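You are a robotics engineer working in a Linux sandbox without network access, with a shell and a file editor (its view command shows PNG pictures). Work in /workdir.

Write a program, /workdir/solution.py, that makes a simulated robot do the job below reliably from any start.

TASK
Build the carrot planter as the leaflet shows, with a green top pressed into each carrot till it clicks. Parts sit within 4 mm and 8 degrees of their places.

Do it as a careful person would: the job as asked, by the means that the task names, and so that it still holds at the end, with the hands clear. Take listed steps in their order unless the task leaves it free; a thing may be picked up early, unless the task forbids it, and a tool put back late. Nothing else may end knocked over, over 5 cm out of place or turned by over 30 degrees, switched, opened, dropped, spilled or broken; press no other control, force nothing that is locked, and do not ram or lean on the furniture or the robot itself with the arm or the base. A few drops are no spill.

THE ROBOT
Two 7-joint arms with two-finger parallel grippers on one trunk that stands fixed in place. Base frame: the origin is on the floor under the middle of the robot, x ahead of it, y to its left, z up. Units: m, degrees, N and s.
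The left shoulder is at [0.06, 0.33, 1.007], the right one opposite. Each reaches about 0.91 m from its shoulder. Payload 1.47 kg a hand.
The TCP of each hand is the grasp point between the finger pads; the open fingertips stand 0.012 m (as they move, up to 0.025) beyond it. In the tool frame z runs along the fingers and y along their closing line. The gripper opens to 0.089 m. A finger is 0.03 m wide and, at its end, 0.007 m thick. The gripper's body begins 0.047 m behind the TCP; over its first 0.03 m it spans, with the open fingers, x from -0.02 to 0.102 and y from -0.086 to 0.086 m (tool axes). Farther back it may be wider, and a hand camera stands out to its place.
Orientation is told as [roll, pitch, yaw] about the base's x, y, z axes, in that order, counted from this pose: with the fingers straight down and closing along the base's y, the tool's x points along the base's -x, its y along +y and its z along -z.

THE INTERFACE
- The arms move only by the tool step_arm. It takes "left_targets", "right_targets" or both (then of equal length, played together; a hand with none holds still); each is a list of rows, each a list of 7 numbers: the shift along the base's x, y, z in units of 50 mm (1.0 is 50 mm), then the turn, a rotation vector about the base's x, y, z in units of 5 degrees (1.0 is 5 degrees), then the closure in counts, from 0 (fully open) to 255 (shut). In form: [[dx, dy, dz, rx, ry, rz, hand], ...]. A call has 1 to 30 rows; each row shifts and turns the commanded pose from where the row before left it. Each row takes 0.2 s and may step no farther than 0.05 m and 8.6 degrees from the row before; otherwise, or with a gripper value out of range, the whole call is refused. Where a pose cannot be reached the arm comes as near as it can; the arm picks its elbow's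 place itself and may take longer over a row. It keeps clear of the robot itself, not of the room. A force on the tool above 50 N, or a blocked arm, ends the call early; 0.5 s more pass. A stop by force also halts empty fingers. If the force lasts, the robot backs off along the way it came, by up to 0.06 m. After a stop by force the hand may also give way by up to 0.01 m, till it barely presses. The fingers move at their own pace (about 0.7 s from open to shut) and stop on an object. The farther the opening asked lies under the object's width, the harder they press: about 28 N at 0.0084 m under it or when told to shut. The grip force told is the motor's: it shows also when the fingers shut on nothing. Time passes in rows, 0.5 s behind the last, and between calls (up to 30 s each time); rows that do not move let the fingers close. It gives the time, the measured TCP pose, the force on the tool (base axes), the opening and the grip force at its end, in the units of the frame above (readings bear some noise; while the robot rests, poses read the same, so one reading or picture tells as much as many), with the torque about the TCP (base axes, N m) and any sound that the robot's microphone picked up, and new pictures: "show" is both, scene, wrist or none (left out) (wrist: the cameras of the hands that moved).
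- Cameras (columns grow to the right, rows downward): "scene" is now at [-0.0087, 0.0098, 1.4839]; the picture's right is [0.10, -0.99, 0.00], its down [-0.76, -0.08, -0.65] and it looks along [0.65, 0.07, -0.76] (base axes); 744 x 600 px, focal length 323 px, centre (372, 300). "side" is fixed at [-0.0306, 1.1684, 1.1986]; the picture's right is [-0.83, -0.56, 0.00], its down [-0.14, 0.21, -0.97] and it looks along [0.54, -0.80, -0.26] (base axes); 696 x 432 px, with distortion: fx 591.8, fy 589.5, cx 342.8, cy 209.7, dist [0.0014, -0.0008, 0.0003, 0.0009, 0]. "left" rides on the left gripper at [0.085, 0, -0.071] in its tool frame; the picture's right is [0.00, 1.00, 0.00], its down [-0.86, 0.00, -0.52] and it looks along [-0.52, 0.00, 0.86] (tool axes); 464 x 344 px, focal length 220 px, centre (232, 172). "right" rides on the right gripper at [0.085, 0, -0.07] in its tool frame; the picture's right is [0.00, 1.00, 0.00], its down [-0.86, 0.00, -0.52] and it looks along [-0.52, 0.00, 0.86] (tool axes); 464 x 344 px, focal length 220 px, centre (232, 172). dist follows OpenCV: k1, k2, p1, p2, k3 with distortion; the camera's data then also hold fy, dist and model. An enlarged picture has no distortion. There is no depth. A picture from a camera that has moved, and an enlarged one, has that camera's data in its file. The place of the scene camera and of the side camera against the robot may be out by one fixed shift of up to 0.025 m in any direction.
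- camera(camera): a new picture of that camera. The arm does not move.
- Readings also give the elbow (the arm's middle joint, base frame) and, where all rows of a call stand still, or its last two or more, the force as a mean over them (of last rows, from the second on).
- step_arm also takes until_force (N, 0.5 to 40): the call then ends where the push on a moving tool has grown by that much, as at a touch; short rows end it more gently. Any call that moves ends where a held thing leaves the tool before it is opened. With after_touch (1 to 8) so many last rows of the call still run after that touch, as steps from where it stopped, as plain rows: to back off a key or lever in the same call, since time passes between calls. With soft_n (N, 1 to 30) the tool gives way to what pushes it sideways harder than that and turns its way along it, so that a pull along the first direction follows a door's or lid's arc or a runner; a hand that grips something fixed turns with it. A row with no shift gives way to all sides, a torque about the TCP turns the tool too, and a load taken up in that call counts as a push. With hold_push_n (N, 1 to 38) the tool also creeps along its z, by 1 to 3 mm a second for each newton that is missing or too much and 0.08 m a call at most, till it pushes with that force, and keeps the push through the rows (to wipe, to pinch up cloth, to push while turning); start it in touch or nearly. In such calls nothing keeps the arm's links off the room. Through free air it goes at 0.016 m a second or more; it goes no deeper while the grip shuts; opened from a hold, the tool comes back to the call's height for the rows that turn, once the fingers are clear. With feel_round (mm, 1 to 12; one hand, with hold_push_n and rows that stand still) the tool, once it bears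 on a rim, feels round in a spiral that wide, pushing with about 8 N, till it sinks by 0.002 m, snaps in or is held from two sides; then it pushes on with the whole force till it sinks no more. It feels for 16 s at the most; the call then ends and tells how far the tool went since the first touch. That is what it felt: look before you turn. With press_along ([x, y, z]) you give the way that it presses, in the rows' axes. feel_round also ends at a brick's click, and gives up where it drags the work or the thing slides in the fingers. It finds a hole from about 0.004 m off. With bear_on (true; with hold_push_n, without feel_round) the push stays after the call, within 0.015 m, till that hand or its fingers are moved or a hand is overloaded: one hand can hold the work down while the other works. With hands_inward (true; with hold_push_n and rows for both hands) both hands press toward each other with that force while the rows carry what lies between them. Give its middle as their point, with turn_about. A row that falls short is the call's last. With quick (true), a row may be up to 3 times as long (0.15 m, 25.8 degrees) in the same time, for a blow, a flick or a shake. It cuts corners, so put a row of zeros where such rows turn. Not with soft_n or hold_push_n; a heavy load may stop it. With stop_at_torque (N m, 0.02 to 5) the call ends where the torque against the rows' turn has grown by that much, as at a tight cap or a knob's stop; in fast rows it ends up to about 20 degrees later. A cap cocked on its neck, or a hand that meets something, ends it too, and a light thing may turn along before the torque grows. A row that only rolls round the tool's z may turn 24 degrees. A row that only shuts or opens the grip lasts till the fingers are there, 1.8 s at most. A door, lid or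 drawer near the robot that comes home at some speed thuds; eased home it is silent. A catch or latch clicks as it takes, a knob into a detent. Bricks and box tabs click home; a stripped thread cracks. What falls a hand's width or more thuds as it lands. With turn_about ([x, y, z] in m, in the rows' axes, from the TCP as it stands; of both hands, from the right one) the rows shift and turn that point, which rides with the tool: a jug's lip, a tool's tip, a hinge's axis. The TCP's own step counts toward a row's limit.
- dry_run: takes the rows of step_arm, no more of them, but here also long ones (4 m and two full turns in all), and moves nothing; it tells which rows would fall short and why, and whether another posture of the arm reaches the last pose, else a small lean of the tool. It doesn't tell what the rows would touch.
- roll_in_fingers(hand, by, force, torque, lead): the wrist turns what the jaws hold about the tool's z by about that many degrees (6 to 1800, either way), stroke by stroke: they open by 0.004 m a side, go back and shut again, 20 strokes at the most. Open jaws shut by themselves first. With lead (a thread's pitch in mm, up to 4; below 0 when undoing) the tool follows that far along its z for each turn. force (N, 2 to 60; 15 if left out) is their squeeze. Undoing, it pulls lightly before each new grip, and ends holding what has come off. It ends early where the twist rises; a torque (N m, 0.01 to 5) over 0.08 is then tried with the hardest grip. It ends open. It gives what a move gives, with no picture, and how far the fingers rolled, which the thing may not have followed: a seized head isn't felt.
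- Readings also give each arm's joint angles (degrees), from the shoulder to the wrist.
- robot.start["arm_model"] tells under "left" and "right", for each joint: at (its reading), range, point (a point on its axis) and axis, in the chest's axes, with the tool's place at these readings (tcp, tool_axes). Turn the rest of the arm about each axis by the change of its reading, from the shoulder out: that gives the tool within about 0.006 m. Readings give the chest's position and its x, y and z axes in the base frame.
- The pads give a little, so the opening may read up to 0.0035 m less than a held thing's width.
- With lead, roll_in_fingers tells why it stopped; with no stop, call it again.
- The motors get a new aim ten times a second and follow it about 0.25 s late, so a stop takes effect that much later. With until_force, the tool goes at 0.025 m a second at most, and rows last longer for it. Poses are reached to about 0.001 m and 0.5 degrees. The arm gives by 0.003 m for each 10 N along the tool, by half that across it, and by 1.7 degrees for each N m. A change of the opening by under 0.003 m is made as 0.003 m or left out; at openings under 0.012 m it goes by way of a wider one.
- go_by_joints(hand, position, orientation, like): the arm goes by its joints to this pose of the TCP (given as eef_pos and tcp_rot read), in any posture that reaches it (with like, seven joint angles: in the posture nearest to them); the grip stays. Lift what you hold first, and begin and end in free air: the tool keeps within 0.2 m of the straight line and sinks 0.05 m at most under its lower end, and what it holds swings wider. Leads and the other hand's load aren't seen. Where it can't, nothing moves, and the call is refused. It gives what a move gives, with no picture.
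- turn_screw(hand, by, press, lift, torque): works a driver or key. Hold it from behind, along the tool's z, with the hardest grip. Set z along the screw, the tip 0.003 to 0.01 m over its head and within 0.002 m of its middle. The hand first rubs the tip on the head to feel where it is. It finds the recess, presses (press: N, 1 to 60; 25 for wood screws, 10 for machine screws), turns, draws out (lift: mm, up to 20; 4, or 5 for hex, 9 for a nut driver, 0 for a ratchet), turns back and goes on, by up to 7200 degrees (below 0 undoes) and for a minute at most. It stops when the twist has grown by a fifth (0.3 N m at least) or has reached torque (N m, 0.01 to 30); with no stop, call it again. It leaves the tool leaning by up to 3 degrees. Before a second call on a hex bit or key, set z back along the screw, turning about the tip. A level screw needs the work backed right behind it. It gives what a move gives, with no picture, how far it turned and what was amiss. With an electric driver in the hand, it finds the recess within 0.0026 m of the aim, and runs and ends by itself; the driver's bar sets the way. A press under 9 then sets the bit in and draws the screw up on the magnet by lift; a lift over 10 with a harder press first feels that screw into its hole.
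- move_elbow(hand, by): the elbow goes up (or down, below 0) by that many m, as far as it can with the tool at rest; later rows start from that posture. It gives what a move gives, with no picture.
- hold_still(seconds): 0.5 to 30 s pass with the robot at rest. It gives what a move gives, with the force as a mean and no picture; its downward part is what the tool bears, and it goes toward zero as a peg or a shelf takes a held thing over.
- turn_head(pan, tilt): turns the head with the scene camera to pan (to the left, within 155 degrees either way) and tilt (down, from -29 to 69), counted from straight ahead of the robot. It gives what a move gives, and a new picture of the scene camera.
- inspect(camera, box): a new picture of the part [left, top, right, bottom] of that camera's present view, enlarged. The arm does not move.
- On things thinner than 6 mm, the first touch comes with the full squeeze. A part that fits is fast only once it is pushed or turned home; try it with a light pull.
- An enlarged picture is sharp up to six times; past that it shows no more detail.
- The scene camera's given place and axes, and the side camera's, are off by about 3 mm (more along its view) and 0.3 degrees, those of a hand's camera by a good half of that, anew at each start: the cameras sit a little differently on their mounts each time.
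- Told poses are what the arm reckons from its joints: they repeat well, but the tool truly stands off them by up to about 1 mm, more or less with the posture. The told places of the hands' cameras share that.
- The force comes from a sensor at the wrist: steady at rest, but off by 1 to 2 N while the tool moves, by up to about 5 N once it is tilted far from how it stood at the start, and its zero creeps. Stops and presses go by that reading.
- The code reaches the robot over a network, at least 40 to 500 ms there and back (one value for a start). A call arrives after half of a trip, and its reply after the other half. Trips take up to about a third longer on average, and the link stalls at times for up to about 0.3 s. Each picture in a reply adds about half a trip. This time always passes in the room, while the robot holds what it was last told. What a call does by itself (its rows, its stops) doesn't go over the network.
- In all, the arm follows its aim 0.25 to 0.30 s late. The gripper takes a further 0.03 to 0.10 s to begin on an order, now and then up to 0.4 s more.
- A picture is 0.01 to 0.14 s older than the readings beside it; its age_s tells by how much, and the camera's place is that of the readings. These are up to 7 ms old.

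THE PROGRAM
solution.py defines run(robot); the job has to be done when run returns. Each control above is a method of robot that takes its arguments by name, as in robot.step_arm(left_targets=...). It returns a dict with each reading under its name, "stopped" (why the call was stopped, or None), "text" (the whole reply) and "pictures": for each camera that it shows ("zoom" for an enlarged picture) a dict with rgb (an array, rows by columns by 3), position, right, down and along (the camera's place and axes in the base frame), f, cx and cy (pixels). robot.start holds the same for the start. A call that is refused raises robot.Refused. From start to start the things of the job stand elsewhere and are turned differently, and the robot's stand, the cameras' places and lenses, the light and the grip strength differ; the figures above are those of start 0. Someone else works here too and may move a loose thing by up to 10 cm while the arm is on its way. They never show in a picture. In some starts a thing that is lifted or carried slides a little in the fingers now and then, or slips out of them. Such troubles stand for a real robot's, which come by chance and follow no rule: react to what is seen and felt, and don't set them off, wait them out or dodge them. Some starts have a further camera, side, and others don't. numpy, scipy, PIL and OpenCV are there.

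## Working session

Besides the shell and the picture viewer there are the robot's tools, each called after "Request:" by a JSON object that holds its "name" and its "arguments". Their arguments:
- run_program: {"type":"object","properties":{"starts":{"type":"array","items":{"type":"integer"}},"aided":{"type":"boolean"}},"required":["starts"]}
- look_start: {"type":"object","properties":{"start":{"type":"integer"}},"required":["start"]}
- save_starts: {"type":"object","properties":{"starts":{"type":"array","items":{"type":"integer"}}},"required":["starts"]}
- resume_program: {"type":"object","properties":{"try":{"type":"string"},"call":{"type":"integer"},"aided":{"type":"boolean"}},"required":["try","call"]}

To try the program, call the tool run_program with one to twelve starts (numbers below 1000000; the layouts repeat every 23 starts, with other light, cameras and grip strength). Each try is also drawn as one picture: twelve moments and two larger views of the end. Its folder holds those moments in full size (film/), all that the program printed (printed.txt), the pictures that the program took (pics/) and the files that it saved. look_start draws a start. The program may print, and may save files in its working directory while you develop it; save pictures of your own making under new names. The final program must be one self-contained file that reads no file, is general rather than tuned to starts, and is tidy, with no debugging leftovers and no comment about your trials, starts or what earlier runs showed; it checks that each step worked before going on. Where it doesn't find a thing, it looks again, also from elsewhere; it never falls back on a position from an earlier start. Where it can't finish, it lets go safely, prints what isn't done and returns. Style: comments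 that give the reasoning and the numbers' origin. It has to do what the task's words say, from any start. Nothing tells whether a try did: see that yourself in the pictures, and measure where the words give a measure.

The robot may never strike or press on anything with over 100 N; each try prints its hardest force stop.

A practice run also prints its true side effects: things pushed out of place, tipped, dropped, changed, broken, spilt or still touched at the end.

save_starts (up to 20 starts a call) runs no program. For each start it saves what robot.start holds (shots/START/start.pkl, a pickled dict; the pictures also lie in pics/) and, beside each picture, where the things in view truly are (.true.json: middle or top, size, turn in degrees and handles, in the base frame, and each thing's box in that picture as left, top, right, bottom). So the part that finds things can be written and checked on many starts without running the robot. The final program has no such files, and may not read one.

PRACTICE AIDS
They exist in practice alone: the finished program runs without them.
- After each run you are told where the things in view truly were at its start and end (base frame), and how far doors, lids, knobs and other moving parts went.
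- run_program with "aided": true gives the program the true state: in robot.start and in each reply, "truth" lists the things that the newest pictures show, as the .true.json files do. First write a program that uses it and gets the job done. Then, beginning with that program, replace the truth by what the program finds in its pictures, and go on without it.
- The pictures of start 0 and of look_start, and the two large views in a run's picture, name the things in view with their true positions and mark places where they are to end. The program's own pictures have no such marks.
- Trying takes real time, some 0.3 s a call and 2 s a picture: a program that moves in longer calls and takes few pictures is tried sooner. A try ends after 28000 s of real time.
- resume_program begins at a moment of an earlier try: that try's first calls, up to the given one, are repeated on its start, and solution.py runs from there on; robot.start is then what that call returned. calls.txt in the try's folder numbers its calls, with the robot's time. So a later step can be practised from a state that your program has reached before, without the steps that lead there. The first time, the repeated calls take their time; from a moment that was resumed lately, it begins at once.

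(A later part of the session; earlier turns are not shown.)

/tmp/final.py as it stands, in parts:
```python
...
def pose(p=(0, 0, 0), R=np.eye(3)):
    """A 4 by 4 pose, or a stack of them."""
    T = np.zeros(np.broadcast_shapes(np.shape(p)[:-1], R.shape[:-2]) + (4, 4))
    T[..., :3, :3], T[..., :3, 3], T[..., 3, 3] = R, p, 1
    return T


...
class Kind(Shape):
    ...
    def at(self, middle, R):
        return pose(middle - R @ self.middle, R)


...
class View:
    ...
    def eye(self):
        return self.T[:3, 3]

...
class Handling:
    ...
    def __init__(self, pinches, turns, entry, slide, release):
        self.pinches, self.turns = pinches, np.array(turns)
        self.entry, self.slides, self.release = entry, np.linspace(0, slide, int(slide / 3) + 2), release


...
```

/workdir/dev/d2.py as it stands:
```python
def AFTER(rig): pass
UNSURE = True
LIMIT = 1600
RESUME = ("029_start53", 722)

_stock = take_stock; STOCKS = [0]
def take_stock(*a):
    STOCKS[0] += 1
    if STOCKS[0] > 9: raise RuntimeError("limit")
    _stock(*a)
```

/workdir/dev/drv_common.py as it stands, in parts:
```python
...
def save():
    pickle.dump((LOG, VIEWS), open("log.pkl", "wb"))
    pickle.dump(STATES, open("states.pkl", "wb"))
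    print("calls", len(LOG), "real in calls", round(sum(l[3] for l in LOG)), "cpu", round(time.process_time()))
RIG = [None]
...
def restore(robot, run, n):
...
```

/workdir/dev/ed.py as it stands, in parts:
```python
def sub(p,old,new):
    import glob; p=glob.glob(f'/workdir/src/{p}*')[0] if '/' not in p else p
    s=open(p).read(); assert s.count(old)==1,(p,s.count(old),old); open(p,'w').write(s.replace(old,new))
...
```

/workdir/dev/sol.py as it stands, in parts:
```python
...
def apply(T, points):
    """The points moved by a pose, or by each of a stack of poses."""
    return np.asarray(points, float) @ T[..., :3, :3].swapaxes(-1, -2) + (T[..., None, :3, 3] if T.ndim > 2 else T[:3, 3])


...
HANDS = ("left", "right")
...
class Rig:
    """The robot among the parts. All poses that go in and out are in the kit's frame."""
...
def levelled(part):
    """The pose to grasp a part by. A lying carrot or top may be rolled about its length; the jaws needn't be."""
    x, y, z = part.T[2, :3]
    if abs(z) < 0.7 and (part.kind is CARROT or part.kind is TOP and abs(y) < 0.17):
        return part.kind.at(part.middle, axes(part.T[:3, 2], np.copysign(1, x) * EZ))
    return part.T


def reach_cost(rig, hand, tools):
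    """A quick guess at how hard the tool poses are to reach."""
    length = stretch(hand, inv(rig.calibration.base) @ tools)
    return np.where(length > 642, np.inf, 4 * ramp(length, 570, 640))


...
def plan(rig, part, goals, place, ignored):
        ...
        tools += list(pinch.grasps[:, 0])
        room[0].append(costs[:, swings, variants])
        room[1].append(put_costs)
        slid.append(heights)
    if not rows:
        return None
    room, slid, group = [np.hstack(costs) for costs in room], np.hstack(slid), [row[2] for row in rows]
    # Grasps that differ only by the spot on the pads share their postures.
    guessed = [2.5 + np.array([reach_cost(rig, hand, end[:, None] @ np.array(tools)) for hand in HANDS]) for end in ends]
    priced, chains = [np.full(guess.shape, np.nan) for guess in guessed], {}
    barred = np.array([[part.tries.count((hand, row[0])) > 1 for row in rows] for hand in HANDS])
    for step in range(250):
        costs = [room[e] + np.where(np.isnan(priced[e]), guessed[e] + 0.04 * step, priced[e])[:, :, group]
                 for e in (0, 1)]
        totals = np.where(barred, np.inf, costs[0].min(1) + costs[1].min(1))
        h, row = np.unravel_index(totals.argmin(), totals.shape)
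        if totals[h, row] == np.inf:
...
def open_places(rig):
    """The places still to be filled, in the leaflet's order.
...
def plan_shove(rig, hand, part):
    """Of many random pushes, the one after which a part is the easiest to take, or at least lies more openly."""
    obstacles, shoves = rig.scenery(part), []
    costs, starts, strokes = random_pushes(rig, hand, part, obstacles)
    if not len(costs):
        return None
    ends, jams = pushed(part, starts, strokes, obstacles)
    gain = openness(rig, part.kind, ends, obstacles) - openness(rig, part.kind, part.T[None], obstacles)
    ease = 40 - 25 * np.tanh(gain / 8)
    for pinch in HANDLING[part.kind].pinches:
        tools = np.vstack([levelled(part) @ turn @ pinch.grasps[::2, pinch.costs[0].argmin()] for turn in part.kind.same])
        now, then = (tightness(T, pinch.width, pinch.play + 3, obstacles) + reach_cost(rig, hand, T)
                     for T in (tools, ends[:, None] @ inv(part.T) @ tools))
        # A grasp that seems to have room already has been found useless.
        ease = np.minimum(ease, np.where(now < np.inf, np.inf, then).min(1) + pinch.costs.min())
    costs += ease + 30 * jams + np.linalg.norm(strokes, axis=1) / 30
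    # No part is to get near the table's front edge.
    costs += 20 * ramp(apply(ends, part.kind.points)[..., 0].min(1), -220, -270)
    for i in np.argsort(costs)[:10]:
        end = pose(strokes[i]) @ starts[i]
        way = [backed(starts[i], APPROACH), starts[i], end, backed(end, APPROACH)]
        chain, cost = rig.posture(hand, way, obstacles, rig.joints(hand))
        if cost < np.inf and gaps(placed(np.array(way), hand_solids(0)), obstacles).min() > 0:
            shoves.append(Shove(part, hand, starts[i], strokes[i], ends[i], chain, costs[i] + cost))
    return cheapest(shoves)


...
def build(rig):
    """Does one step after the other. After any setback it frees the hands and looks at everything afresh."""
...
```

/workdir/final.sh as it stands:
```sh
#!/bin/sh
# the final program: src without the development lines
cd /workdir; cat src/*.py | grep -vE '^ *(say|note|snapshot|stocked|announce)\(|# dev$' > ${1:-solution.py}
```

```bash
cd /workdir && cat src/50_rig.py src/55_find.py
```

```text
# ----------------------------------------------------------------------------------------------------------
# Moving and looking
# ----------------------------------------------------------------------------------------------------------

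class Setback(Exception):
    """Something went wrong that a fresh look and another try may mend."""


class Refusal(Setback):
    """The robot has refused a call, and nothing has moved."""


class Part:
    """One part: its pose T (None while unknown), and its place in the planter once it is built in.

    A `doubtful` pose only says where to look first. `tries` lists the hand and the pinch of each attempt since the
    part came to lie where it does.
    """

    def __init__(self, kind, T):
        self.kind, self.T, self.place = kind, T, None
        self.tries, self.clicked, self.doubtful = [], False, True

    @property
    def solids(self):
        return placed(self.T, self.kind.solids)

    @property
    def middle(self):
        return apply(self.T, self.kind.middle)


class Rig:
    """The robot among the parts. All poses that go in and out are in the kit's frame."""

    def __init__(self, robot, parts):
        self.robot, self.readings, self.parts = robot, robot.start, parts
        self.calibration, self.room = Calibration(), ROOM
        # What the hands were last told, in the base frame: rows count from there and not from where they are.
        self.aims, self.closure = {hand: self.told(hand) for hand in HANDS}, dict.fromkeys(HANDS, 0)
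        # For a hand that holds a part: the part, and its pose in the tool's frame.
        self.held = {}
        self.snapped, self.lenses = False, dict(robot.start["pictures"])

    def call(self, control, **arguments):
        try:
            reply = getattr(self.robot, control)(**arguments)
        except self.robot.Refused as refusal:
            raise Refusal(f"{control} was refused: {refusal}") from None
        if "left_eef_pos" in reply:
            self.readings = reply
            self.snapped |= any(sound in reply["text"].partition("heard:")[2] for sound in ("snap", "click"))
            for hand, (part, seat) in self.held.items():
                part.T = self.tool(hand) @ seat
                if self.opening(hand) < EMPTY or "left the tool" in (reply["stopped"] or ""):
                    self.held, self.aims, part.T, part.tries = {}, {side: self.told(side) for side in HANDS}, None, []
                    raise Setback(f"the {part.kind.name} has left the fingers")
        return reply

    def told(self, hand):
        R = Rotation.from_euler("xyz", self.readings[hand + "_tcp_rot"], degrees=True).as_matrix() @ FINGERS_DOWN
        return pose(1000 * np.array(self.readings[hand + "_eef_pos"]), R)

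    def tool(self, hand):
        return self.calibration.base @ self.told(hand)

    def aim(self, hand):
        return self.calibration.base @ self.aims[hand]

    def joints(self, hand):
        return np.array(self.readings[hand + "_joint angles"], float)

    def opening(self, hand):
        return 1000 * self.readings[hand + "_opening"]

    def force(self, hand):
        return self.calibration.base[:3, :3] @ self.readings[hand + "_ft_force"]

    def frames(self, hand, joints):
        return self.calibration.base @ link_frames(hand, joints)

    def body(self, hand, joints=None):
        """The solids of an arm with its hand, as it stands or at the given joint angles."""
        frames = self.frames(hand, self.joints(hand) if joints is None else joints)
        return np.concatenate([arm_solids(hand, frames), placed(self.calibration.base, COLUMN[hand]),
                               placed(self.tool(hand) if joints is None else frames[4],
                                      hand_solids(self.opening(hand)))])

    def occupant(self, place):
        return next((part for part in self.parts if part.place is place), None)

    def others(self, *left_out):
        return [part.solids for part in self.parts if part.T is not None and part not in left_out]

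    def scenery(self, *left_out):
        """All solids but the arms and the given parts."""
        return np.concatenate([KIT.solids, self.room, placed(self.calibration.base, TRUNK), *self.others(*left_out)])

    def clearance(self, hand, joints, obstacles, carried=None):
        """How far the arm, and the solids that it carries, stay from the obstacles and from the arm itself."""
        frames = self.frames(hand, joints)
        links = arm_solids(hand, frames)
        column = np.broadcast_to(placed(self.calibration.base, COLUMN[hand]), links[:, :1].shape)
        inner = placed(inv(frames[4]), np.concatenate([column, links[:, :7]], 1))
        least = np.minimum(gaps(links, obstacles, 50) - 10, gaps(inner, hand_solids(60), 40))
        if carried is not None:
            least = np.minimum(least, gaps(placed(frames[4], carried), obstacles, 30))
        return least

    def posture(self, hand, way, obstacles, near):
        """The cheapest joint angles for a row of tool poses that are to be passed in straight lines, and the cost."""
        chain, cost = [], 0.0
        for T in way:
            family = postures(hand, inv(self.calibration.base) @ T)
            if not len(family):
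                return None, np.inf
            if chain:
                jumps = np.linalg.norm(chain[-1][:, None] - family, axis=2)
                cost = cost + np.where(jumps.min(1) > 60, np.inf, (jumps.min(1) / 30) ** 2)
                chain.append(family[jumps.argmin(1)])
            else:
                chain.append(evenly(family, 50))
        chain = np.array(chain)
        spare = np.minimum(chain - JOINT_LOW, JOINT_HIGH - chain).min(0)
        obstacles = np.concatenate([obstacles, self.body(OTHER[hand], np.append(REST, 0))])
        clear = self.clearance(hand, chain.reshape(-1, 7), obstacles).reshape(len(way), -1).min(0)
        cost += 3 * np.sum(ramp(spare, 22, 0) ** 2, 1) + np.where(clear < 5, np.inf, 4 * ramp(clear, 35, 5))
        cost += np.linalg.norm(chain[0] - near, axis=1) / 120
        # A high elbow stays off the table, and one on its own side out of the scene camera's view.
        _, outward, up = ((link_frames(hand, chain[0])[1][:, :3, 3] - SHOULDER[hand]) * np.sign(SHOULDER[hand])).T
        cost += 2 * ramp(up, 150, -100) + 2 * ramp(outward, -50, -220)
        # To bend the wrist backward, the arm has to pass close by a singular posture.
        cost += 2 * ramp(chain[0, :, 5], 25, 5)
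        return chain[:, cost.argmin()], cost.min()

    def route(self, hand, goal):
        """Joint angles to pass on the way to the goal: the shortest free path through ever more random stops."""
        part, seat = self.held.get(hand, (None, None))
        obstacles = np.concatenate([self.scenery(part), self.body(OTHER[hand])])
        carried = np.concatenate([hand_solids(self.opening(hand))] + ([placed(seat, part.kind.solids)] if part else []))
        middle = np.append(apply(seat, part.kind.middle) if part else np.zeros(3), 1)
        ends = np.array([self.joints(hand), goal])
        at_ends, tools = self.clearance(hand, ends, obstacles, carried), self.frames(hand, ends)[4]
        if at_ends[1] < 1:
            return None

        def free(joints):
            # The ends may be tight; away from them the margin grows.
            margin = np.min(at_ends - 2 + 0.5 * np.abs(joints[:, None] - ends).max(2), 1).clip(max=berth)
            # A part is carried low and well clear of the table's edge, so that it comes to no harm if it should slip.
            x, y, z, _ = (self.frames(hand, np.vstack([ends, joints]))[4] @ middle).T
            low = ((x > min(10 * berth - 350, x[:2].min() - 12)) & (np.abs(y) < 600) & (z < z[:2].max() + 110))[2:]
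            return (self.clearance(hand, joints, obstacles, carried) >= margin) & (low | (part is None))

        def stop(scatter):
            share = np.clip(RANDOM.uniform(-0.2, 1.2), 0, 1)
            joints = ends[0] + share * (ends[1] - ends[0]) + RANDOM.normal(0, scatter, 7)
            T = self.frames(hand, joints)[4]
            T[:3, 3] = (tools[0] + share * (tools[1] - tools[0]))[:3, 3] + RANDOM.normal(0, 2 * scatter, 3)
            family = postures(hand, inv(self.calibration.base) @ raised(T, RANDOM.uniform(0, 100 + 2 * scatter)))
            return family[np.argsort(np.linalg.norm(family - joints, axis=1))[:1]]

        # The berth that is given to things and to the table's edge is wide at first, and shrinks if need be.
        stops, passable = ends, {}
        for berth, scatter in itertools.product((22, 17, 12), (3, 10, 20, 35, 50, 70)):
            lengths = np.linalg.norm(stops[:, None] - stops, axis=2)
            lengths += 25 + lengths ** 2 / 500
            while len(passable) < 8 * len(stops):
                for (i, j), verdict in passable.items():
                    lengths[i, j] = lengths[j, i] = lengths[i, j] * verdict
                previous, path = dijkstra(lengths, indices=1, return_predecessors=True)[1], [0]
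                while previous[path[-1]] >= 0:
                    path.append(previous[path[-1]])
                if len(path) == 1:
                    break
                for i, j in itertools.pairwise(path):
                    if (i, j) not in passable:
                        line = np.linspace(stops[i], stops[j], int(np.abs(stops[i] - stops[j]).max() / 2) + 3)
                        passable[i, j] = free(line[2::6]).all() and free(line).all()
                    if not passable[i, j]:
                        break
                else:
                    return stops[path[1:]]
            more = np.vstack([ends] + [stop(scatter) for _ in range(40)])
            stops = np.vstack([stops, more[2:][free(more)[2:]]])
        return None

    def swing(self, hand, goal):
        """Goes straight in the joints.

        go_by_joints refuses a stretch that bulges, sinks or tilts its load too much, or else takes a detour that
        is blind to the room. So the way is cut up until each stretch is well within those limits.
        """
        start = self.joints(hand)
        tools = link_frames(hand, np.linspace(start, goal, 9))[4]
        points, reply = tools[:, :3, 3], None
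        turn = sum(difference(A, B)[1] for A, B in itertools.pairwise(tools))
        if (max(turn, *np.abs(goal - start)) < 85 and points[:, 2].min() > points[::8, 2].min() - 35
                and np.linalg.norm(points - np.linspace(points[0], points[-1], 9), axis=1).max() < 150):
            euler = Rotation.from_matrix(tools[-1, :3, :3] @ FINGERS_DOWN).as_euler("xyz", degrees=True)
            try:
                reply = self.call("go_by_joints", hand=hand, position=(points[-1] / 1000).tolist(),
                                  orientation=euler.tolist(), like=goal.tolist())
            except Refusal:
                if np.abs(goal - start).max() < 8:
                    raise
        if reply is None:
            self.swing(hand, start + RANDOM.uniform(0.4, 0.6) * (goal - start))
            self.swing(hand, goal)
        elif reply["stopped"]:
            self.aims[hand] = self.told(hand)
            raise Setback(f"the {hand} arm was stopped: {reply['stopped']}")
        else:
            self.aims[hand] = tools[-1]

    def follow(self, hand, goal):
        """Goes to the joint angles through free air, if there is a way."""
        path = self.route(hand, goal) if np.abs(goal - self.joints(hand)).max() > 0.3 else []
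        for joints in [] if path is None else path:
            self.swing(hand, joints)
        return path is not None

    def travel(self, hand, goal):
        """The same, with the other arm making way if it has to."""
        if not (self.follow(hand, goal) or self.rest(OTHER[hand]) and self.follow(hand, goal)):
            raise Setback(f"the {hand} arm finds no free way")

    def rest(self, hand):
        """Folds an arm up over its shoulder, out of the other's way and of the scene camera's view."""
        if np.abs(self.joints(hand)[:6] - REST).max() < 8:
            return True
        rolls = sorted((-90, 0, 90), key=lambda roll: abs(roll - self.joints(hand)[6]))
        return any(self.follow(hand, np.append(REST, roll)) for roll in rolls)

    def make_room(self, hand, chain):
        """Takes the other arm away if it stands near any of the postures that this one is about to take."""
        if self.clearance(hand, chain, self.body(OTHER[hand]), hand_solids(FULL_OPENING)).min() < 29:
            self.rest(OTHER[hand])

    def glide(self, hand, T, pace=20.0, **options):
        """Moves the tool straight to T, by `pace` in each row of 0.2 s. Tells whether it got there unstopped."""
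        start, end = self.aims[hand], inv(self.calibration.base) @ T
        shift = end[:3, 3] - start[:3, 3]
        turn = Rotation.from_matrix(end[:3, :3] @ start[:3, :3].T).as_rotvec(degrees=True)
        count = min(30, int(max(np.linalg.norm(shift) / pace, np.linalg.norm(turn) / min(pace, 6))) + 1)
        # The robot rounds each row to 0.1 mm, which must not add up.
        steps = np.diff(np.round(np.linspace(0, shift, count + 1), 1), axis=0)
        rows = [[*(step / 50).tolist(), *(turn / count / 5).tolist(), self.closure[hand]] for step in steps]
        stopped = self.call("step_arm", **{hand + "_targets": rows}, **options)["stopped"]
        if stopped:
            share = np.clip((self.told(hand) - start)[:3, 3] @ shift / (shift @ shift + 1e-6), 0, 1)
            end = pose(start[:3, 3] + share * shift, self.told(hand)[:3, :3] if turn @ turn > 1 else end[:3, :3])
        self.aims[hand] = end
        return not stopped

    def lower(self, hand, by, pace, **options):
        return self.glide(hand, raised(self.aim(hand), -by), pace, **options)

    def trim(self, hand, T, points):
        """Brings some points of the tool's frame right over or under the spots that the pose T gives them.

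        The arm only moves in steps of about 1 mm and half a degree, but a mix of both moves the points finer.
        """
        turns = Rotation.from_rotvec(list(itertools.product((0, -0.5, 0.5, -1, 1), repeat=3)), degrees=True)
        for _ in range(3):
            now, goal, aim = self.told(hand), inv(self.calibration.base) @ T, self.aims[hand]
            misses = apply(goal, points) - now[:3, 3] - points @ now[:3, :3].T @ turns.inv().as_matrix()
            shifts = np.round(misses.mean(1))
            slants = np.degrees((turns * Rotation.from_matrix(now[:3, :3] @ goal[:3, :3].T)).magnitude())
            costs = np.linalg.norm((misses - shifts[:, None]) * (1, 1, 0.3), axis=2).max(1) + 0.15 * slants
            best = costs.argmin()
            if costs[0] < costs[best] + 0.15 and not shifts[0, :2].any():
                break
            aim = pose(aim[:3, 3] + shifts[best], turns[best].as_matrix() @ aim[:3, :3])
            self.glide(hand, self.calibration.base @ aim)

    def jaws(self, hand, opening):
        self.closure[hand] = int(round(255 * np.clip(1 - opening / FULL_OPENING, 0, 1)))
        self.call("step_arm", **{hand + "_targets": [[0] * 6 + [self.closure[hand]]]})

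    def view(self, camera, picture):
        return View(picture, self.calibration.camera_pose(camera, picture),
                    np.concatenate([self.room, *map(self.body, HANDS)]), self.calibration.balance(camera))

    def outlook(self, camera):
        """A view from where the camera is now, good for its geometry only: the picture in it is an old one."""
        view = self.view(camera, self.lenses[camera])
        if camera in HANDS:
            view.T = self.tool(camera) @ CAMERA_ON_HAND @ self.calibration.mounts[camera]
        return view

    def photograph(self, camera, points=None, learn=False):
        """A new view, registered on the kit; enlarged about the points, if any are given."""
        if points is None:
            picture = self.call("camera", camera=camera)["pictures"][camera]
        else:
            outlook = self.outlook(camera)
            pixels, scale = outlook.project(points)
            # Some of the surroundings come along, for their edges tell where the camera is.
            margin = 35 * np.median(scale)
            low, high = np.clip([pixels.min(0) - margin, pixels.max(0) + margin], 0, outlook.size)
            half = outlook.size / 2 * max(1 / 6, *((high - low) / outlook.size))
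            centre = np.clip((low + high) / 2, half, outlook.size - half)
            corners = np.round([*(centre - half), *(centre + half)]).astype(int).tolist()
            picture = self.call("inspect", camera=camera, box=corners)["pictures"]["zoom"]
        view = self.view(camera, picture)
        self.calibration.register(camera, view, self.scenery(), learn)
        return view

    def aim_camera(self, hand, points, distance, dislike, left_out=()):
        """Brings a hand's camera to where it sees the points, from a direction with little `dislike`."""
        turns = grid(np.arange(0, 360, 12), np.arange(5, 76, 10)).reshape(-1, 2)
        R = rot(EZ, turns[:, 0]) @ rot(EY, turns[:, 1])
        target, outward, scenery = points.mean(0), R[:, :, 2], self.scenery(*left_out)
        obstacles = np.concatenate([scenery, self.body(OTHER[hand])])
        blocked = np.mean([first_hit(point, outward, obstacles) < distance for point in points], 0)
        # The points are to show above the picture's middle, since the fingers cover its lower part.
        R = R[:, None] @ rot(EZ, np.arange(0, 360, 30)) @ rot(EX, 180 - 12)
        tools = (pose(target + distance * outward[:, None], R) @ inv(CAMERA_ON_HAND)).reshape(-1, 4, 4)
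        costs = np.repeat(dislike(outward) + 12 * blocked, R.shape[1]) + RANDOM.random(len(tools))
        costs += 20 * ramp(stretch(hand, inv(self.calibration.base) @ tools), 560, 660) + 20 * (tools[:, 2, 2] > 0.2)
        # Arms that have to cross seldom find a way.
        apart = (tools - self.tool(OTHER[hand]))[:, 1] @ (0, 0, -150, 1) * np.sign(SHOULDER[hand][1])
        costs += 6 * ramp(apart, 100, -50)
        obstacles, order = np.concatenate([self.scenery(), self.body(OTHER[hand])]), np.argsort(costs)[:500]
        order = order[gaps(placed(tools[order], hand_solids(FULL_OPENING)), obstacles, 40) > 35]
        options = []
        for i in order[:30]:
            chain, cost = self.posture(hand, [tools[i]], obstacles, self.joints(hand))
            if cost < np.inf:
                options.append((cost + costs[i], chain[0]))
        for _ in range(3):
            if not options:
                break
            joints = min(options, key=lambda option: option[0])[1]
            if self.follow(hand, joints):
                return True
            options = [option for option in options if np.linalg.norm(option[1] - joints) > 50]
        return False


# ----------------------------------------------------------------------------------------------------------
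# Finding the kit and the parts
# ----------------------------------------------------------------------------------------------------------

# Spots on the table for each hand to look at, and from where: every corner is seen from two sides.
VANTAGES = {"left": [((-60, 110, 30), (-0.4, 0.1, 1)), ((90, 320, 20), (-0.1, -0.3, 1)),
                     ((40, 400, 20), (-0.1, 0.6, 1)), ((-130, 340, 20), (-0.3, 0.3, 1))],
            "right": [((-20, -70, 30), (-0.2, -0.2, 1)), ((50, -270, 30), (-0.1, 0.55, 1)),
                      ((50, -320, 30), (-0.1, -0.45, 1)), ((-120, -320, 20), (-0.3, 0, 1))]}


def find_kit(rig):
    """Fixes the kit's frame from the scene camera, turning the head until it shows the mat; then the leaflet."""
    for pan, tilt in ((0, 50), (-20, 50), (20, 50), (0, 35), (-10, 60), (10, 42)):
        rig.calibration = Calibration()
        picture = rig.lenses["scene"] = rig.call("turn_head", pan=pan, tilt=tilt)["pictures"]["scene"]
        rig.calibration.base = inv(find_mat(rig.view("scene", picture))) @ rig.calibration.base
        if rig.calibration.register("scene", rig.view("scene", picture), rig.scenery(), True, spread(7, 0.6)) > 0.65:
            break
    else:
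        raise Setback("the kit isn't seen")
    for hand in HANDS:
        rig.photograph(hand, learn=True)
    # While the arms get out of the view, the leaflet is taken to stand all along the mat's far edge.
    rig.room = np.concatenate([ROOM] + [placed(pose((88, y, TABLE_Z)), LEAFLET.solids) for y in (-150, 150)])
    for hand in HANDS:
        rig.rest(hand)
    rig.room = ROOM
    leaflet = find_leaflet(rig.photograph("scene", rectangle(170, 0, 80, 370, 100)))
    rig.room = np.concatenate([ROOM, placed(leaflet, LEAFLET.solids)])


def survey(rig, scatter):
    """Views of the whole table from many sides, which also teach the calibration. `scatter` varies them."""
    views = []
    for hand in HANDS:
        rig.rest(OTHER[hand])
        rig.jaws(hand, FULL_OPENING)
        for spot, side in VANTAGES[hand]:
            spot, side = (spot, side) + scatter * RANDOM.normal(size=(2, 3)) * [(40, 70, 0), (0.25, 0.3, 0)]
            if rig.aim_camera(hand, spot[None], 270, lambda outward: angle(outward, side) / 5):
                views.append(rig.photograph(hand, learn=True))
    rig.rest(HANDS[-1])
    return views + [rig.photograph("scene", rectangle(-40, y, 240, 130, 0), True) for y in (380, 0, -380)]


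def look_at(rig, cameras, points):
    """Enlarged views of the points from those of the cameras that have some of them in sight."""
    return [rig.photograph(camera, points) for camera in cameras
            if rig.outlook(camera).shows(points, KIT.solids).mean() > 0.15]


def filled_place(part):
    """The place in which a part sits within the task's 4 mm and 8 degrees, or None.

    A carrot's turn about its length doesn't matter. Nor does a top's until it is pressed its last 2 mm home.
    """
    for place in [] if part.T is None else PLACES[part.kind]:
        tilt = min(difference(part.T, place @ turn)[1] for turn in part.kind.same)
        if part.kind is CARROT or part.kind is TOP and not part.clicked:
            tilt = angle(part.T[:3, 2], EZ)
        if tilt < 8 and np.linalg.norm(part.middle - apply(place, part.kind.middle)) < 4 + 2 * (part.kind is TOP):
            return place
    return None


def take_stock(rig, scatter):
    """Finds all parts that aren't known to be built in. Those with a last known pose are looked for there first.

    A part that is seen nowhere else, and that no close look has missed, is still where it was, but hidden.
    """
    views = survey(rig, scatter)
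    for part in sorted((part for part in rig.parts if part.place is None), key=lambda part: part.T is None):
        hints = [pose(slot) for slot in SLOTS.get(part.kind, ())] if part.T is None else [part.T]
        found = search(part.kind, views, rig.others(part), hints)
        stocked(part, found)
        if found is not None or part.doubtful:
            part.T = found
        part.place, part.doubtful = filled_place(part), False


def recognise(rig, part, views, prior, expected):
    """Checks in close views that a part is about where it is expected, and refines its pose."""
    T, _, share = fit(part.kind, expected, views, rig.scenery(part), prior)
    total, most = Evidence(part.kind, views, rig.others(part)).weigh(T)
    note(f"seen {len(views)}v {total:.0f}/{most:.0f}", part, T, share)
    if share < 0.5 or total < -0.3 * most:
        return False
    part.T = T
    return True


def confirm(rig, part, views, expected, slack=2.0):
    """Counts a part as built in only if the views show it in a place."""
    part.place = filled_place(part) if recognise(rig, part, views, spread(slack, slack), expected) else None
    if part.place is None:
        part.clicked = False
        raise Setback(f"the {part.kind.name} isn't seen in its place")
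```

```bash
cd /workdir && cat >> dev/drv_common.py <<'EOF'
_run = run
_init = Rig.__init__
def init(self, *a): _init(self, *a); RIG[0] = self
Rig.__init__ = init
def run(robot):
    try:
        if RESUME:
            rig = restore(robot, *RESUME); AFTER(rig); build(rig); print("END", len(open_places(rig)))
        else: _run(robot)
    except Exception: print(traceback.format_exc()[-900:])
    finally:
        save()
        print(" " * 1990)
EOF
cat dev/ed.py; cat > dev/e70.py <<'EOF'
from ed import *
sub('10', '''    return np.asarray(points, float) @ T[..., :3, :3].swapaxes(-1, -2) + (T[..., None, :3, 3] if T.ndim > 2 else T[:3, 3])''',
'''    shift = T[..., None, :3, 3] if T.ndim > 2 else T[:3, 3]
    return np.asarray(points, float) @ T[..., :3, :3].swapaxes(-1, -2) + shift''')
sub('60', '''    guessed = [2.5 + np.array([reach_cost(rig, hand, end[:, None] @ np.array(tools)) for hand in HANDS]) for end in ends]''',
'''    guessed = [2.5 + np.array([reach_cost(rig, hand, end[:, None] @ tools) for hand in HANDS]) for end in ends]''')
sub('60', '''        tools = np.vstack([levelled(part) @ turn @ pinch.grasps[::2, pinch.costs[0].argmin()] for turn in part.kind.same])''',
'''        tools = np.vstack(levelled(part) @ np.array(part.kind.same)[:, None] @ pinch.grasps[::2, pinch.costs[0].argmin()])''')
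EOF
cd dev && python e70.py; cd ..; grep -n "same" src/30_models.py; awk 'length>120' src/*.py | grep -v "say("
```

```text
def sub(p,old,new):
    import glob; p=glob.glob(f'/workdir/src/{p}*')[0] if '/' not in p else p
    s=open(p).read(); assert s.count(old)==1,(p,s.count(old),old); open(p,'w').write(s.replace(old,new))
def span(p,a,b,new):
    import glob; p=glob.glob(f'/workdir/src/{p}*')[0]
    s=open(p).read(); i=s.index(a); j=s.index(b,i) if b else len(s); open(p,'w').write(s[:i]+new+s[j:])
145:    `same` are the turns about its middle that leave it looking the same, `rests` the ways it may lie about,
149:    def __init__(self, name, colours, solids, pieces, lines, same, rests, paint=lambda x, y, z: 0 * x):
155:        self.same = [pose(self.middle - R @ self.middle, R) for R in [np.eye(3)] + same]
        tools = np.vstack(levelled(part) @ np.array(part.kind.same)[:, None] @ pinch.grasps[::2, pinch.costs[0].argmin()])
```

```bash
cd /workdir && cat src/30_models.py
```

```text
# ----------------------------------------------------------------------------------------------------------
# The kit and its parts. All sizes were measured in enlarged pictures taken from several sides.
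# ----------------------------------------------------------------------------------------------------------

def rectangle(x, y, half_x, half_y, z):
    return np.array([(x + a * half_x, y + b * half_y, z) for a, b in ((-1, -1), (1, -1), (1, 1), (-1, 1))], float)


def circle(x, y, radius, z, corners=20):
    a = np.arange(corners) * 2 * np.pi / corners
    return np.column_stack([x + radius * np.cos(a), y + radius * np.sin(a), np.full(corners, z)])


def turned(profile):
    """Corners of a convex lathe shape, from its (z, radius) pairs."""
    return np.vstack([circle(0, 0, radius, z, 32) for z, radius in profile])


def slab(outline, half_x):
    """Corners of a flat convex piece, from its (y, z) outline."""
    return np.array([(x, y, z) for y, z in outline for x in (-half_x, half_x)], float)


def corners(solid):
    return apply(solid[:, :4], np.array(list(itertools.product((-1, 1), repeat=3))) * solid[:3, 4])


def surface(pieces, count):
    """Random points on the outside of convex pieces, and their normals."""
    hulls = [ConvexHull(piece) for piece in pieces]
    triangles = np.vstack([hull.points[hull.simplices] for hull in hulls])
    areas = np.linalg.norm(np.cross(*np.diff(triangles, axis=1).swapaxes(0, 1)), axis=1)
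    chosen = RANDOM.choice(len(areas), count, p=areas / areas.sum())
    points = np.einsum("ni,nij->nj", RANDOM.dirichlet(np.ones(3), count), triangles[chosen])
    normals = np.vstack([hull.equations[:, :3] for hull in hulls])[chosen]
    outside = np.all([((points + 0.3 * normals) @ hull.equations[:, :3].T + hull.equations[:, 3]).max(1) > 0
                      for hull in hulls], 0)
    return points[outside], normals[outside]


def evenly(rows, count):
    """So many of the rows, each as far as can be from those before."""
    chosen, distance = [0], np.inf
    while len(chosen) < count:
        distance = np.minimum(distance, np.linalg.norm(rows - rows[chosen[-1]], axis=1))
        chosen.append(distance.argmax())
    return rows[chosen]


class Shape:
    """A thing as solids (to keep clear of), convex pieces (its outline) and closed lines on its faces."""

    def __init__(self, solids, pieces, lines):
        self.solids, self.pieces = np.array(solids), pieces
        marks = []
        for line, facing in lines:
            for a, b in zip(line, np.roll(line, -1, 0)):
                length = np.linalg.norm(b - a)
                count = max(1, int(length / (2.5 if length < 40 else 7)))
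                marks += [(a + (b - a) * (i + 0.5) / count, unit(b - a), facing) for i in range(count)]
        self.marks = np.array(marks, float).reshape(-1, 3, 3)


TABLE_Z, BASE_Z, POST_Z, SOCKET_Z, RACK_Z = -8.0, 16.0, 82.0, 40.0, 10.0
MIDDLE_Y, SOCKET_Y = 20.0, -147.0
HOLE_YS = 42.0 * np.arange(-2, 3)
TABLE = box((-295, 560), (-625, 625), (-70, TABLE_Z))
MAT = box((-245, 85), (-410, 410), (-30, 0))
# Fixed blocks as (x, y, half x, half y, top): the base, its socket for the sign, the racks of the side and end
# panels, the sign's stand, and the two blocks with spare holes for tops and carrots.
BLOCKS = [(0, 0, 50, 175, BASE_Z), (0, SOCKET_Y, 13.9, 13.9, SOCKET_Z), (-115, 0, 34.7, 125.3, RACK_Z),
          (-130, 290, 15.7, 72.2, RACK_Z), (45, -290, 17.7, 17.7, 22), (-77.5, -305, 50.4, 77.9, 12),
          (7.5, 305, 55, 82.4, 32)]


def kit_shape():
    solids = [TABLE, MAT] + [box((x - a, x + a), (y - b, y + b), (-20, z)) for x, y, a, b, z in BLOCKS]
    lines = [rectangle(*sizes) for sizes in BLOCKS + [(-80, 0, 165, 410, 0), (0, SOCKET_Y, 5.6, 5.6, SOCKET_Z)]]
    lines += [circle(0, MIDDLE_Y + y, 6.05, BASE_Z) for y in HOLE_YS]
    for (x, y, _, _, z), radius in zip(BLOCKS[-2:], (3.9, 10.55)):
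        lines += [circle(x + 32.5 * (-1) ** i, y + 30 * i, radius, z) for i in range(-2, 3)]
    post = [(15, 112), (22.35, 112), (22.35, 117.1), (29.65, 117.1), (29.65, 112), (37, 112), (37, 134), (15, 134),
            (15, 126.65), (20.05, 126.65), (20.05, 119.35), (15, 119.35)]
    for a, b in itertools.product((-1, 1), repeat=2):
        solids.append(block((26 * a, MIDDLE_Y + 123 * b, POST_Z / 2), (11, 11, POST_Z / 2)))
        lines.append(np.array([(a * x, MIDDLE_Y + b * y, POST_Z) for x, y in post]))
    solids += [box((-232, -172), (y - 5, y + 5), (0, 12)) for y in (-105, 105)]
    return Shape(solids, [], [(line, EZ) for line in lines])


KIT = kit_shape()
# The leaflet is an A3 card with a printed frame. It leans back on a prop; its origin is on the table below it.
LEAN = pose(R=rot(EY, 30))
LEAFLET = Shape([*placed(LEAN, box((-1.5, 10), (-212, 212), (3, 310))[None]),
                 box((3, 185), (-212, 212), (-5, 4)), box((90, 185), (-150, 150), (0, 150))], [],
                [(apply(LEAN, [(0, -y, low), (0, y, low), (0, y, high), (0, -y, high)]), -LEAN[:3, 0])
                 for y, low, high in ((210, 6.5, 306.5), (201, 14, 275))])
# The table stands in a corner, with a second table on its left.
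ROOM = np.array([box((-2000, 1000), (-900, -606), (-800, 2000)), box((540, 900), (-900, 2000), (-800, 2000)),
                 box((-80, 560), (625, 2000), (-70, 10)), box((-80, 560), (800, 2000), (0, 120))])


def ramp(value, low, high):
    return np.clip((value - low) / (high - low), 0, 1)


# Colour classes, from 0 to 1. Each camera is first balanced so that the kit's wood reads as WOOD.
WOOD = np.array([175, 147, 103])


def orange(r, g, b):
    """Shaded wood is nearly as saturated as a carrot, but yellower; an overexposed carrot is yellower too."""
    return ramp(g / r - 0.15 * ramp(g, 100, 140), 0.66, 0.58) * ramp(b / g, 0.56, 0.44) * ramp(r, 45, 75)


def green(r, g, b):
    return ramp(g / (np.maximum(r, b) + 3), 1.15, 1.4)


def white(r, g, b):
    """Bluer than the table, brighter and less blue than the mat."""
    return ramp(b / r, 0.74, 0.82) * ramp(b / r - r / 500, 0.88, 0.78) * ramp(r, 65, 95)


def shade(r, g, b):
    return ramp(r, 105, 80) * ramp(b / r, 1, 0.9)


def brown(r, g, b):
    """The soil board is duller than a carrot, and redder in hue (0.5 to 0.65) than the wood (up to 0.42)."""
    return ramp((r - g) / np.maximum(r - b, 1), 0.42, 0.48) * ramp(r - b, 6, 14) * ramp(r - b, 100, 80)


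def black(r, g, b):
    return ramp(np.maximum(r, np.maximum(g, b)), 60, 35)


def wooden(r, g, b):
    return ramp(b / r, 0.8, 0.7) * ramp(r, 40, 60) * ramp(np.abs(g / r - 0.8), 0.22, 0.14)


class Kind(Shape):
    """A sort of part. Its frame is the kit's when it is built in, with the origin at the middle of its foot.

    `same` are the turns about its middle that leave it looking the same, `rests` the ways it may lie about,
    and `paint` tells which of the `colours` a point of its surface has, or -1 where there is a hole.
    """

    def __init__(self, name, colours, solids, pieces, lines, same, rests, paint=lambda x, y, z: 0 * x):
        super().__init__(solids, pieces, lines)
        self.name, self.colours, self.rests = name, colours, np.array(rests)
        self.corners = np.vstack(pieces)
        self.middle = EZ * self.corners[:, 2].max() / 2
        self.radius = np.linalg.norm(self.corners - self.middle, axis=1).max()
        self.same = [pose(self.middle - R @ self.middle, R) for R in [np.eye(3)] + same]
        points, normals = surface(pieces, 6000)
        self.points = evenly(points, 40)
        # Patches of the surface: their middles, their normals scaled by their areas, and their colours.
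        samples = np.column_stack([points, 5 * normals, 1000 * paint(*points.T)])[paint(*points.T) >= 0]
        patches, labels = kmeans2(samples, evenly(samples, 140), minit="matrix")
        middles, normals, areas = patches[:, :3], patches[:, 3:6] / 5, 160 * np.bincount(labels) / len(labels)
        self.skin = middles - 0.5 * normals, normals * areas[:, None]
        self.coats = np.round(patches[:, 6] / 1000).astype(int)

    def at(self, middle, R):
        return pose(middle - R @ self.middle, R)


def panel_kind(name, half, rests):
    """A white board, 6 by 54 mm in section, whose edges are chamfered by 1.5 mm at the top and the foot."""
    rims = [rectangle(0, 0, 3 - cut, half - cut, z) for cut, z in ((1.2, 0), (0, 1.5), (0, 52.5), (1.2, 54))]
    faces = [(np.array([(3 * x, y, z) for y, z in ((-half, 1.5), (half, 1.5), (half, 52.5), (-half, 52.5))]), x * EX)
             for x in (-1, 1)]
    return Kind(name, [white], [box((-3, 3), (-half, half), (0, 54))], [np.vstack(rims)], faces, HALF_TURNS, rests)


def soil_kind():
    solids = [box((-29, 29), (-111.1, 111.1), (0, 8)), box((-14, 14), (-129, 129), (0, 8))]
    side = np.array([(14, -129), (14, -111.1), (29, -111.1), (29, 111.1), (14, 111.1), (14, 129)])
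    lines = [(line, facing) for z, facing in ((0, -EZ), (8, EZ))
             for line in [np.column_stack([np.vstack([side, -side]), np.full(12, z)])]
             + [circle(0, y, 14.75, z, 24) for y in HOLE_YS]]
    return Kind("soil board", [brown], solids, [corners(s) for s in solids], lines, HALF_TURNS, [UPRIGHT, FLAT],
                lambda x, y, z: -1 * (np.hypot(x, y - HOLE_YS[:, None]).min(0) < 15))


def carrot_kind():
    heights, radii = np.transpose(CARROT_PROFILE)
    solids = [block(z * EZ, (0, 0, 2), np.interp(z, heights, radii)) for z in (5, 13, 22, 32, 43, 55, 68, 82)]
    solids.append(block(93 * EZ, (4.5, 4.5, 0), 7))
    crown = [(circle(0, 0, radius, 100), EZ) for radius in (3.8, radii[-1])]
    return Kind("carrot", [orange], solids, [turned(CARROT_PROFILE)], crown, [], [rot(EY, 85), UPRIGHT, rot(EY, 180)])


def top_kind():
    side = np.array([(0, 13), (5.3, 13), (9.2, 20), (13.2, 30), (15.4, 39), (16, 45), (15.3, 49), (13.6, 50.6),
                     (11.5, 49.7), (8.5, 46.3), (5.4, 41.5), (0, 28)])
    middle = np.array([(5.3, 13), (5.4, 41.5), (4.3, 50), (2.7, 56), (1.2, 59.3), (0, 60)])
    leaves = [side, side * (-1, 1), np.vstack([middle, middle * (-1, 1)])]
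    pieces = [turned([(0, 2.6), (1, 3.5), (10, 3.5)]), turned([(10, 7), (13, 7)])] + [slab(leaf, 4) for leaf in leaves]
    solids = [rod(3.5 * EZ, 10 * EZ, 3.5), block(11.5 * EZ, (5, 5, 0), 1.8), box((-4, 4), (-4.5, 4.5), (13, 60))]
    solids += [block((0, 7.6 * y, 32.5), (2, 2.6, 16.5), 2, rot(EX, -17 * y)) for y in (-1, 1)]
    return Kind("top", [green], solids, pieces, [], HALF_TURNS[2:], [rot(EY, 93), UPRIGHT, rot(EX, 74)])


def sign_kind():
    solids = [box((-5, 5), (-5, 5), (0, 86)), box((-5, 5), (-36, 36), (85, 127))]
    faces = [(np.array([(5 * x, y, z) for y, z in ((-33, 88), (33, 88), (33, 124), (-33, 124))]), x * EX)
             for x in (-1, 1)]
    return Kind("sign", [wooden, black], solids, [corners(s) for s in solids], faces, HALF_TURNS[2:], [FLAT, UPRIGHT],
                lambda x, y, z: (np.abs(y) < 33) & (np.abs(z - 106) < 18))


HALF_TURNS = [rot(axis, 180) for axis in np.eye(3)]
UPRIGHT, FLAT = np.eye(3), rot(EY, 90)
CARROT_PROFILE = [(0, 2.3), (1.2, 3.2), (8, 5), (17, 6.95), (25, 8.45), (35, 10.05), (45, 11.4), (55, 12.55),
                  (65, 13.4), (75, 14.05), (83, 14.4), (88, 14.5), (92, 14.1), (95, 13.35), (98, 11.9), (100, 9.9)]
SIDE_PANEL = panel_kind("side panel", 116, [UPRIGHT, FLAT])
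END_PANEL = panel_kind("end panel", 19.4, [UPRIGHT, FLAT, rot(EX, 30), rot(EX, 60), rot(EX, 90)])
SOIL, CARROT, TOP, SIGN = soil_kind(), carrot_kind(), top_kind(), sign_kind()

# Where the parts belong, in the leaflet's order. A carrot's tip ends 8 mm down a hole of the base.
PLACES = {SIDE_PANEL: [pose((x, MIDDLE_Y, BASE_Z)) for x in (26, -26)],
          END_PANEL: [pose((0, MIDDLE_Y + y, BASE_Z), rot(EZ, 90)) for y in (-123, 123)],
          SOIL: [pose((0, MIDDLE_Y, BASE_Z + 54))],
          CARROT: [pose((0, MIDDLE_Y + y, 8)) for y in HOLE_YS],
          TOP: [pose((0, MIDDLE_Y + y, 98)) for y in HOLE_YS],
          SIGN: [pose((0, SOCKET_Y, BASE_Z))]}
# The slots of the racks. They are looked at first, and count only if the pictures show the part there.
SLOTS = {SIDE_PANEL: [(-92, 0, 0), (-138, 0, 0)], END_PANEL: [(-130, 250, 0), (-130, 330, 0)],
         SOIL: [(-202.3, 0, 12)], SIGN: [(45, -290, 0)]}
```

```bash
cd /workdir/dev && cat > e71.py <<'EOF'
from ed import *
sub('30', '''self.same = [pose(self.middle - R @ self.middle, R) for R in [np.eye(3)] + same]''', '''self.same = np.array([self.at(self.middle, R) for R in [np.eye(3)] + same])''')
sub('60', '''np.array(part.kind.same)[:, None]''', '''part.kind.same[:, None]''')
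sub('60', '''self.pinches, self.turns = pinches, np.array(turns)''', '''self.pinches, self.turns = pinches, turns''')
EOF
python e71.py; cd ..; grep -n "\.same" src/*.py; ./build.sh dev/drv_common.py dev/d2.py; ./final.sh /tmp/final.py; awk 'length>120' /tmp/final.py; python dev/lint.py /tmp/final.py; cd dev; cat c55.py; timeout 500 python c55.py 2>&1 | tail
```

```text
src/30_models.py:155:        self.same = np.array([self.at(self.middle, R) for R in [np.eye(3)] + same])
src/55_find.py:59:        tilt = min(difference(part.T, place @ turn)[1] for turn in part.kind.same)
src/60_plan.py:62:                         SIDE_PANEL.same, POST_Z - BASE_Z, 52, 4),
src/60_plan.py:67:                        END_PANEL.same, POST_Z - BASE_Z, 40, 4),
src/60_plan.py:69:                   SOIL.same, 12, 6, 4),
src/60_plan.py:74:    TOP: Handling(top_pinches(), TOP.same, 10, 2, 2),
src/60_plan.py:77:                   SIGN.same, SOCKET_Z - BASE_Z, 4, 4)}
src/60_plan.py:361:        tools = np.vstack(levelled(part) @ part.kind.same[:, None] @ pinch.grasps[::2, pinch.costs[0].argmin()])
undefined ['setback', 'refusal']
unused ['run', '_']
white unused {'g'}
shade unused {'g'}
from du import *
rig=state('029_start53',722); part=[p for p in rig.parts if p.kind is TOP and p.place is None][0]
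T0=part.T
for rep in range(3):
  part.T=T0
  for step in range(6):
    t=time.time(); c,s,k=random_pushes(rig,'right',part,rig.scenery(part)); t1=time.time()
    if len(c): e,j=pushed(part,s,k,rig.scenery(part)); print(len(c),'jams',j.sum(),'down',(k[:,1]<0).sum(),((k[:,1]<0)&~j).sum(),round(t1-t,1),round(time.time()-t1,1),end=' ')
    t=time.time(); m=choose(rig,TOP)
    if not m: print('FAIL');break
    print(f'sh{m.stroke[:2].round()} lean {m.start[:3,2].round(2)} c{m.cost:.0f} to {apply(m.goal,TOP.middle).round()} {m.goal[:2,2]}' if isinstance(m,Shove) else f"{'*'*(m.place is None)}{m.part.kind.name[0]}{m.pinch.width:.0f}:{m.cost:.0f}",round(time.time()-t))
    m.part.T=m.goal
    if not isinstance(m,Shove): break
200 jams 37 down 68 59 1.5 1.0 sh[ 1. 23.] lean [ 0.26  0.08 -0.96] c16 to [ 101. -200.   -2.] [-0.06 -1.  ] 16
200 jams 43 down 60 58 1.4 0.9 sh[ -3. -49.] lean [ 0.21  0.08 -0.97] c18 to [  99. -242.   -2.] [ 0.06 -1.  ] 14
123 jams 2 down 28 26 0.9 0.7 sh[  2. -65.] lean [ 0.08  0.25 -0.97] c44 to [ 104. -148.   -2.] [-0.43 -0.9 ] 16
191 jams 11 down 79 79 1.2 0.9 sh[ -3. -42.] lean [ 0.12  0.62 -0.77] c20 to [ 101. -170.   -2.] [-0.07 -1.  ] 14
179 jams 5 down 74 74 1.4 0.8 sh[ -3. -64.] lean [ 0.08  0.48 -0.87] c22 to [ 104. -226.   -2.] [ 0.11 -0.99] 18
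200 jams 40 down 64 53 1.6 1.0 *t14:18 1
105 jams 3 down 61 58 0.9 0.6 sh[  5. -61.] lean [ 0.1   0.17 -0.98] c42 to [ 102. -127.   -2.] [-0.11 -0.99] 16
200 jams 1 down 102 101 1.1 0.9 sh[ -4. -57.] lean [ 0.1   0.36 -0.93] c26 to [ 101. -178.   -2.] [-0.1  -0.99] 19
195 jams 7 down 78 77 1.5 0.9 sh[  8. -63.] lean [ 0.09  0.38 -0.92] c20 to [ 107. -224.   -2.] [-0.53 -0.85] 17
200 jams 68 down 48 30 1.4 0.9 *t14:16 1
```

Request:
{"name": "resume_program", "arguments": {"try": "029_start53", "call": 722, "aided": true}}

```text
start 53: the program ran to its end; ended at 1598 s after 208 calls; force stops 0; side effects: none; picture: runs/031_start53/film.png
truly, at the start (base frame, m): long side panel middle [0.536, 0.027, 0.775], turned -90.0 degrees; short end panel middle [0.497, 0.277, 0.775], turned -90.0 degrees; long side panel middle [0.49, 0.027, 0.775], turned -90.0 degrees; short end panel middle [0.497, 0.357, 0.775], turned -90.0 degrees; soil board middle [0.426, 0.027, 0.764], turned -90.0 degrees; wooden carrot middle [0.691, 0.461, 0.752], turned 67.0 degrees; wooden carrot middle [0.541, 0.331, 0.76], turned 18.0 degrees; wooden carrot middle [0.801, 0.311, 0.752], turned -51.0 degrees; wooden carrot middle [0.408, 0.26, 0.76], turned -12.0 degrees; wooden carrot middle [0.529, 0.452, 0.757], turned -10.0 degrees; garden sign middle [0.673, -0.263, 0.811], turned -90.0 degrees; carrot top middle [0.624, -0.215, 0.754], turned -154.0 degrees; carrot top middle [0.63, -0.261, 0.754], turned 51.0 degrees; carrot top middle [0.75, -0.266, 0.746], turned 105.0 degrees; carrot top middle [0.709, -0.324, 0.754], turned -4.0 degrees; carrot top middle [0.481, -0.265, 0.754], turned 180.0 degrees
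truly, at the end (base frame, m): long side panel middle [0.654, 0.047, 0.791], turned -90.0 degrees; short end panel middle [0.627, 0.17, 0.791], turned 0.0 degrees; long side panel middle [0.601, 0.046, 0.791], turned -90.0 degrees; short end panel middle [0.628, -0.076, 0.791], turned -180.0 degrees; soil board middle [0.628, 0.047, 0.822], turned 90.0 degrees; wooden carrot middle [0.628, 0.047, 0.806], turned 113.0 degrees; wooden carrot middle [0.627, 0.131, 0.806], turned -13.0 degrees; wooden carrot middle [0.627, 0.089, 0.806], turned -121.0 degrees; wooden carrot middle [0.628, -0.037, 0.806], turned -19.0 degrees; wooden carrot middle [0.628, 0.006, 0.806], turned 4.0 degrees; garden sign middle [0.628, -0.12, 0.827], turned -90.0 degrees; carrot top middle [0.628, 0.047, 0.876], turned 90.0 degrees; carrot top middle [0.627, 0.089, 0.876], turned 90.0 degrees; carrot top middle [0.627, 0.131, 0.876], turned -90.0 degrees; carrot top middle [0.628, -0.037, 0.876], turned 90.0 degrees; carrot top middle [0.628, 0.006, 0.876], turned 90.0 degrees
tilt 0.3 share 1.00 moved [0.1 0.  0.1] [-0. -0.  0.] err [-0.02 -0.01  0.2 ] 0
  [930] seen 1v 13/44 top [-0.  61.8 98.4] tilt 0.2 share 0.97 moved [0.1 0.  0.1] [ 0. -0. -0.] err [0.08 0.16 0.17] 0
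  [930] seen 1v 10/44 top [  0.5 -64.3  98.6] tilt 0.1 share 0.97 moved [ 0.  -0.3 -0. ] [ 0.1 -0.  -0. ] err [-0.06 -0.02  0.31] 0
  [930] seen 1v 9/43 sign [   2.9 -146.9   15.9] tilt 1.6 share 0.89 moved [ 0.  -0.5 -0. ] [-0.3  0.  -0.1] err [ 0.76  0.51 -0.  ] 0
END 0
calls 930 real in calls 349 cpu 122
```

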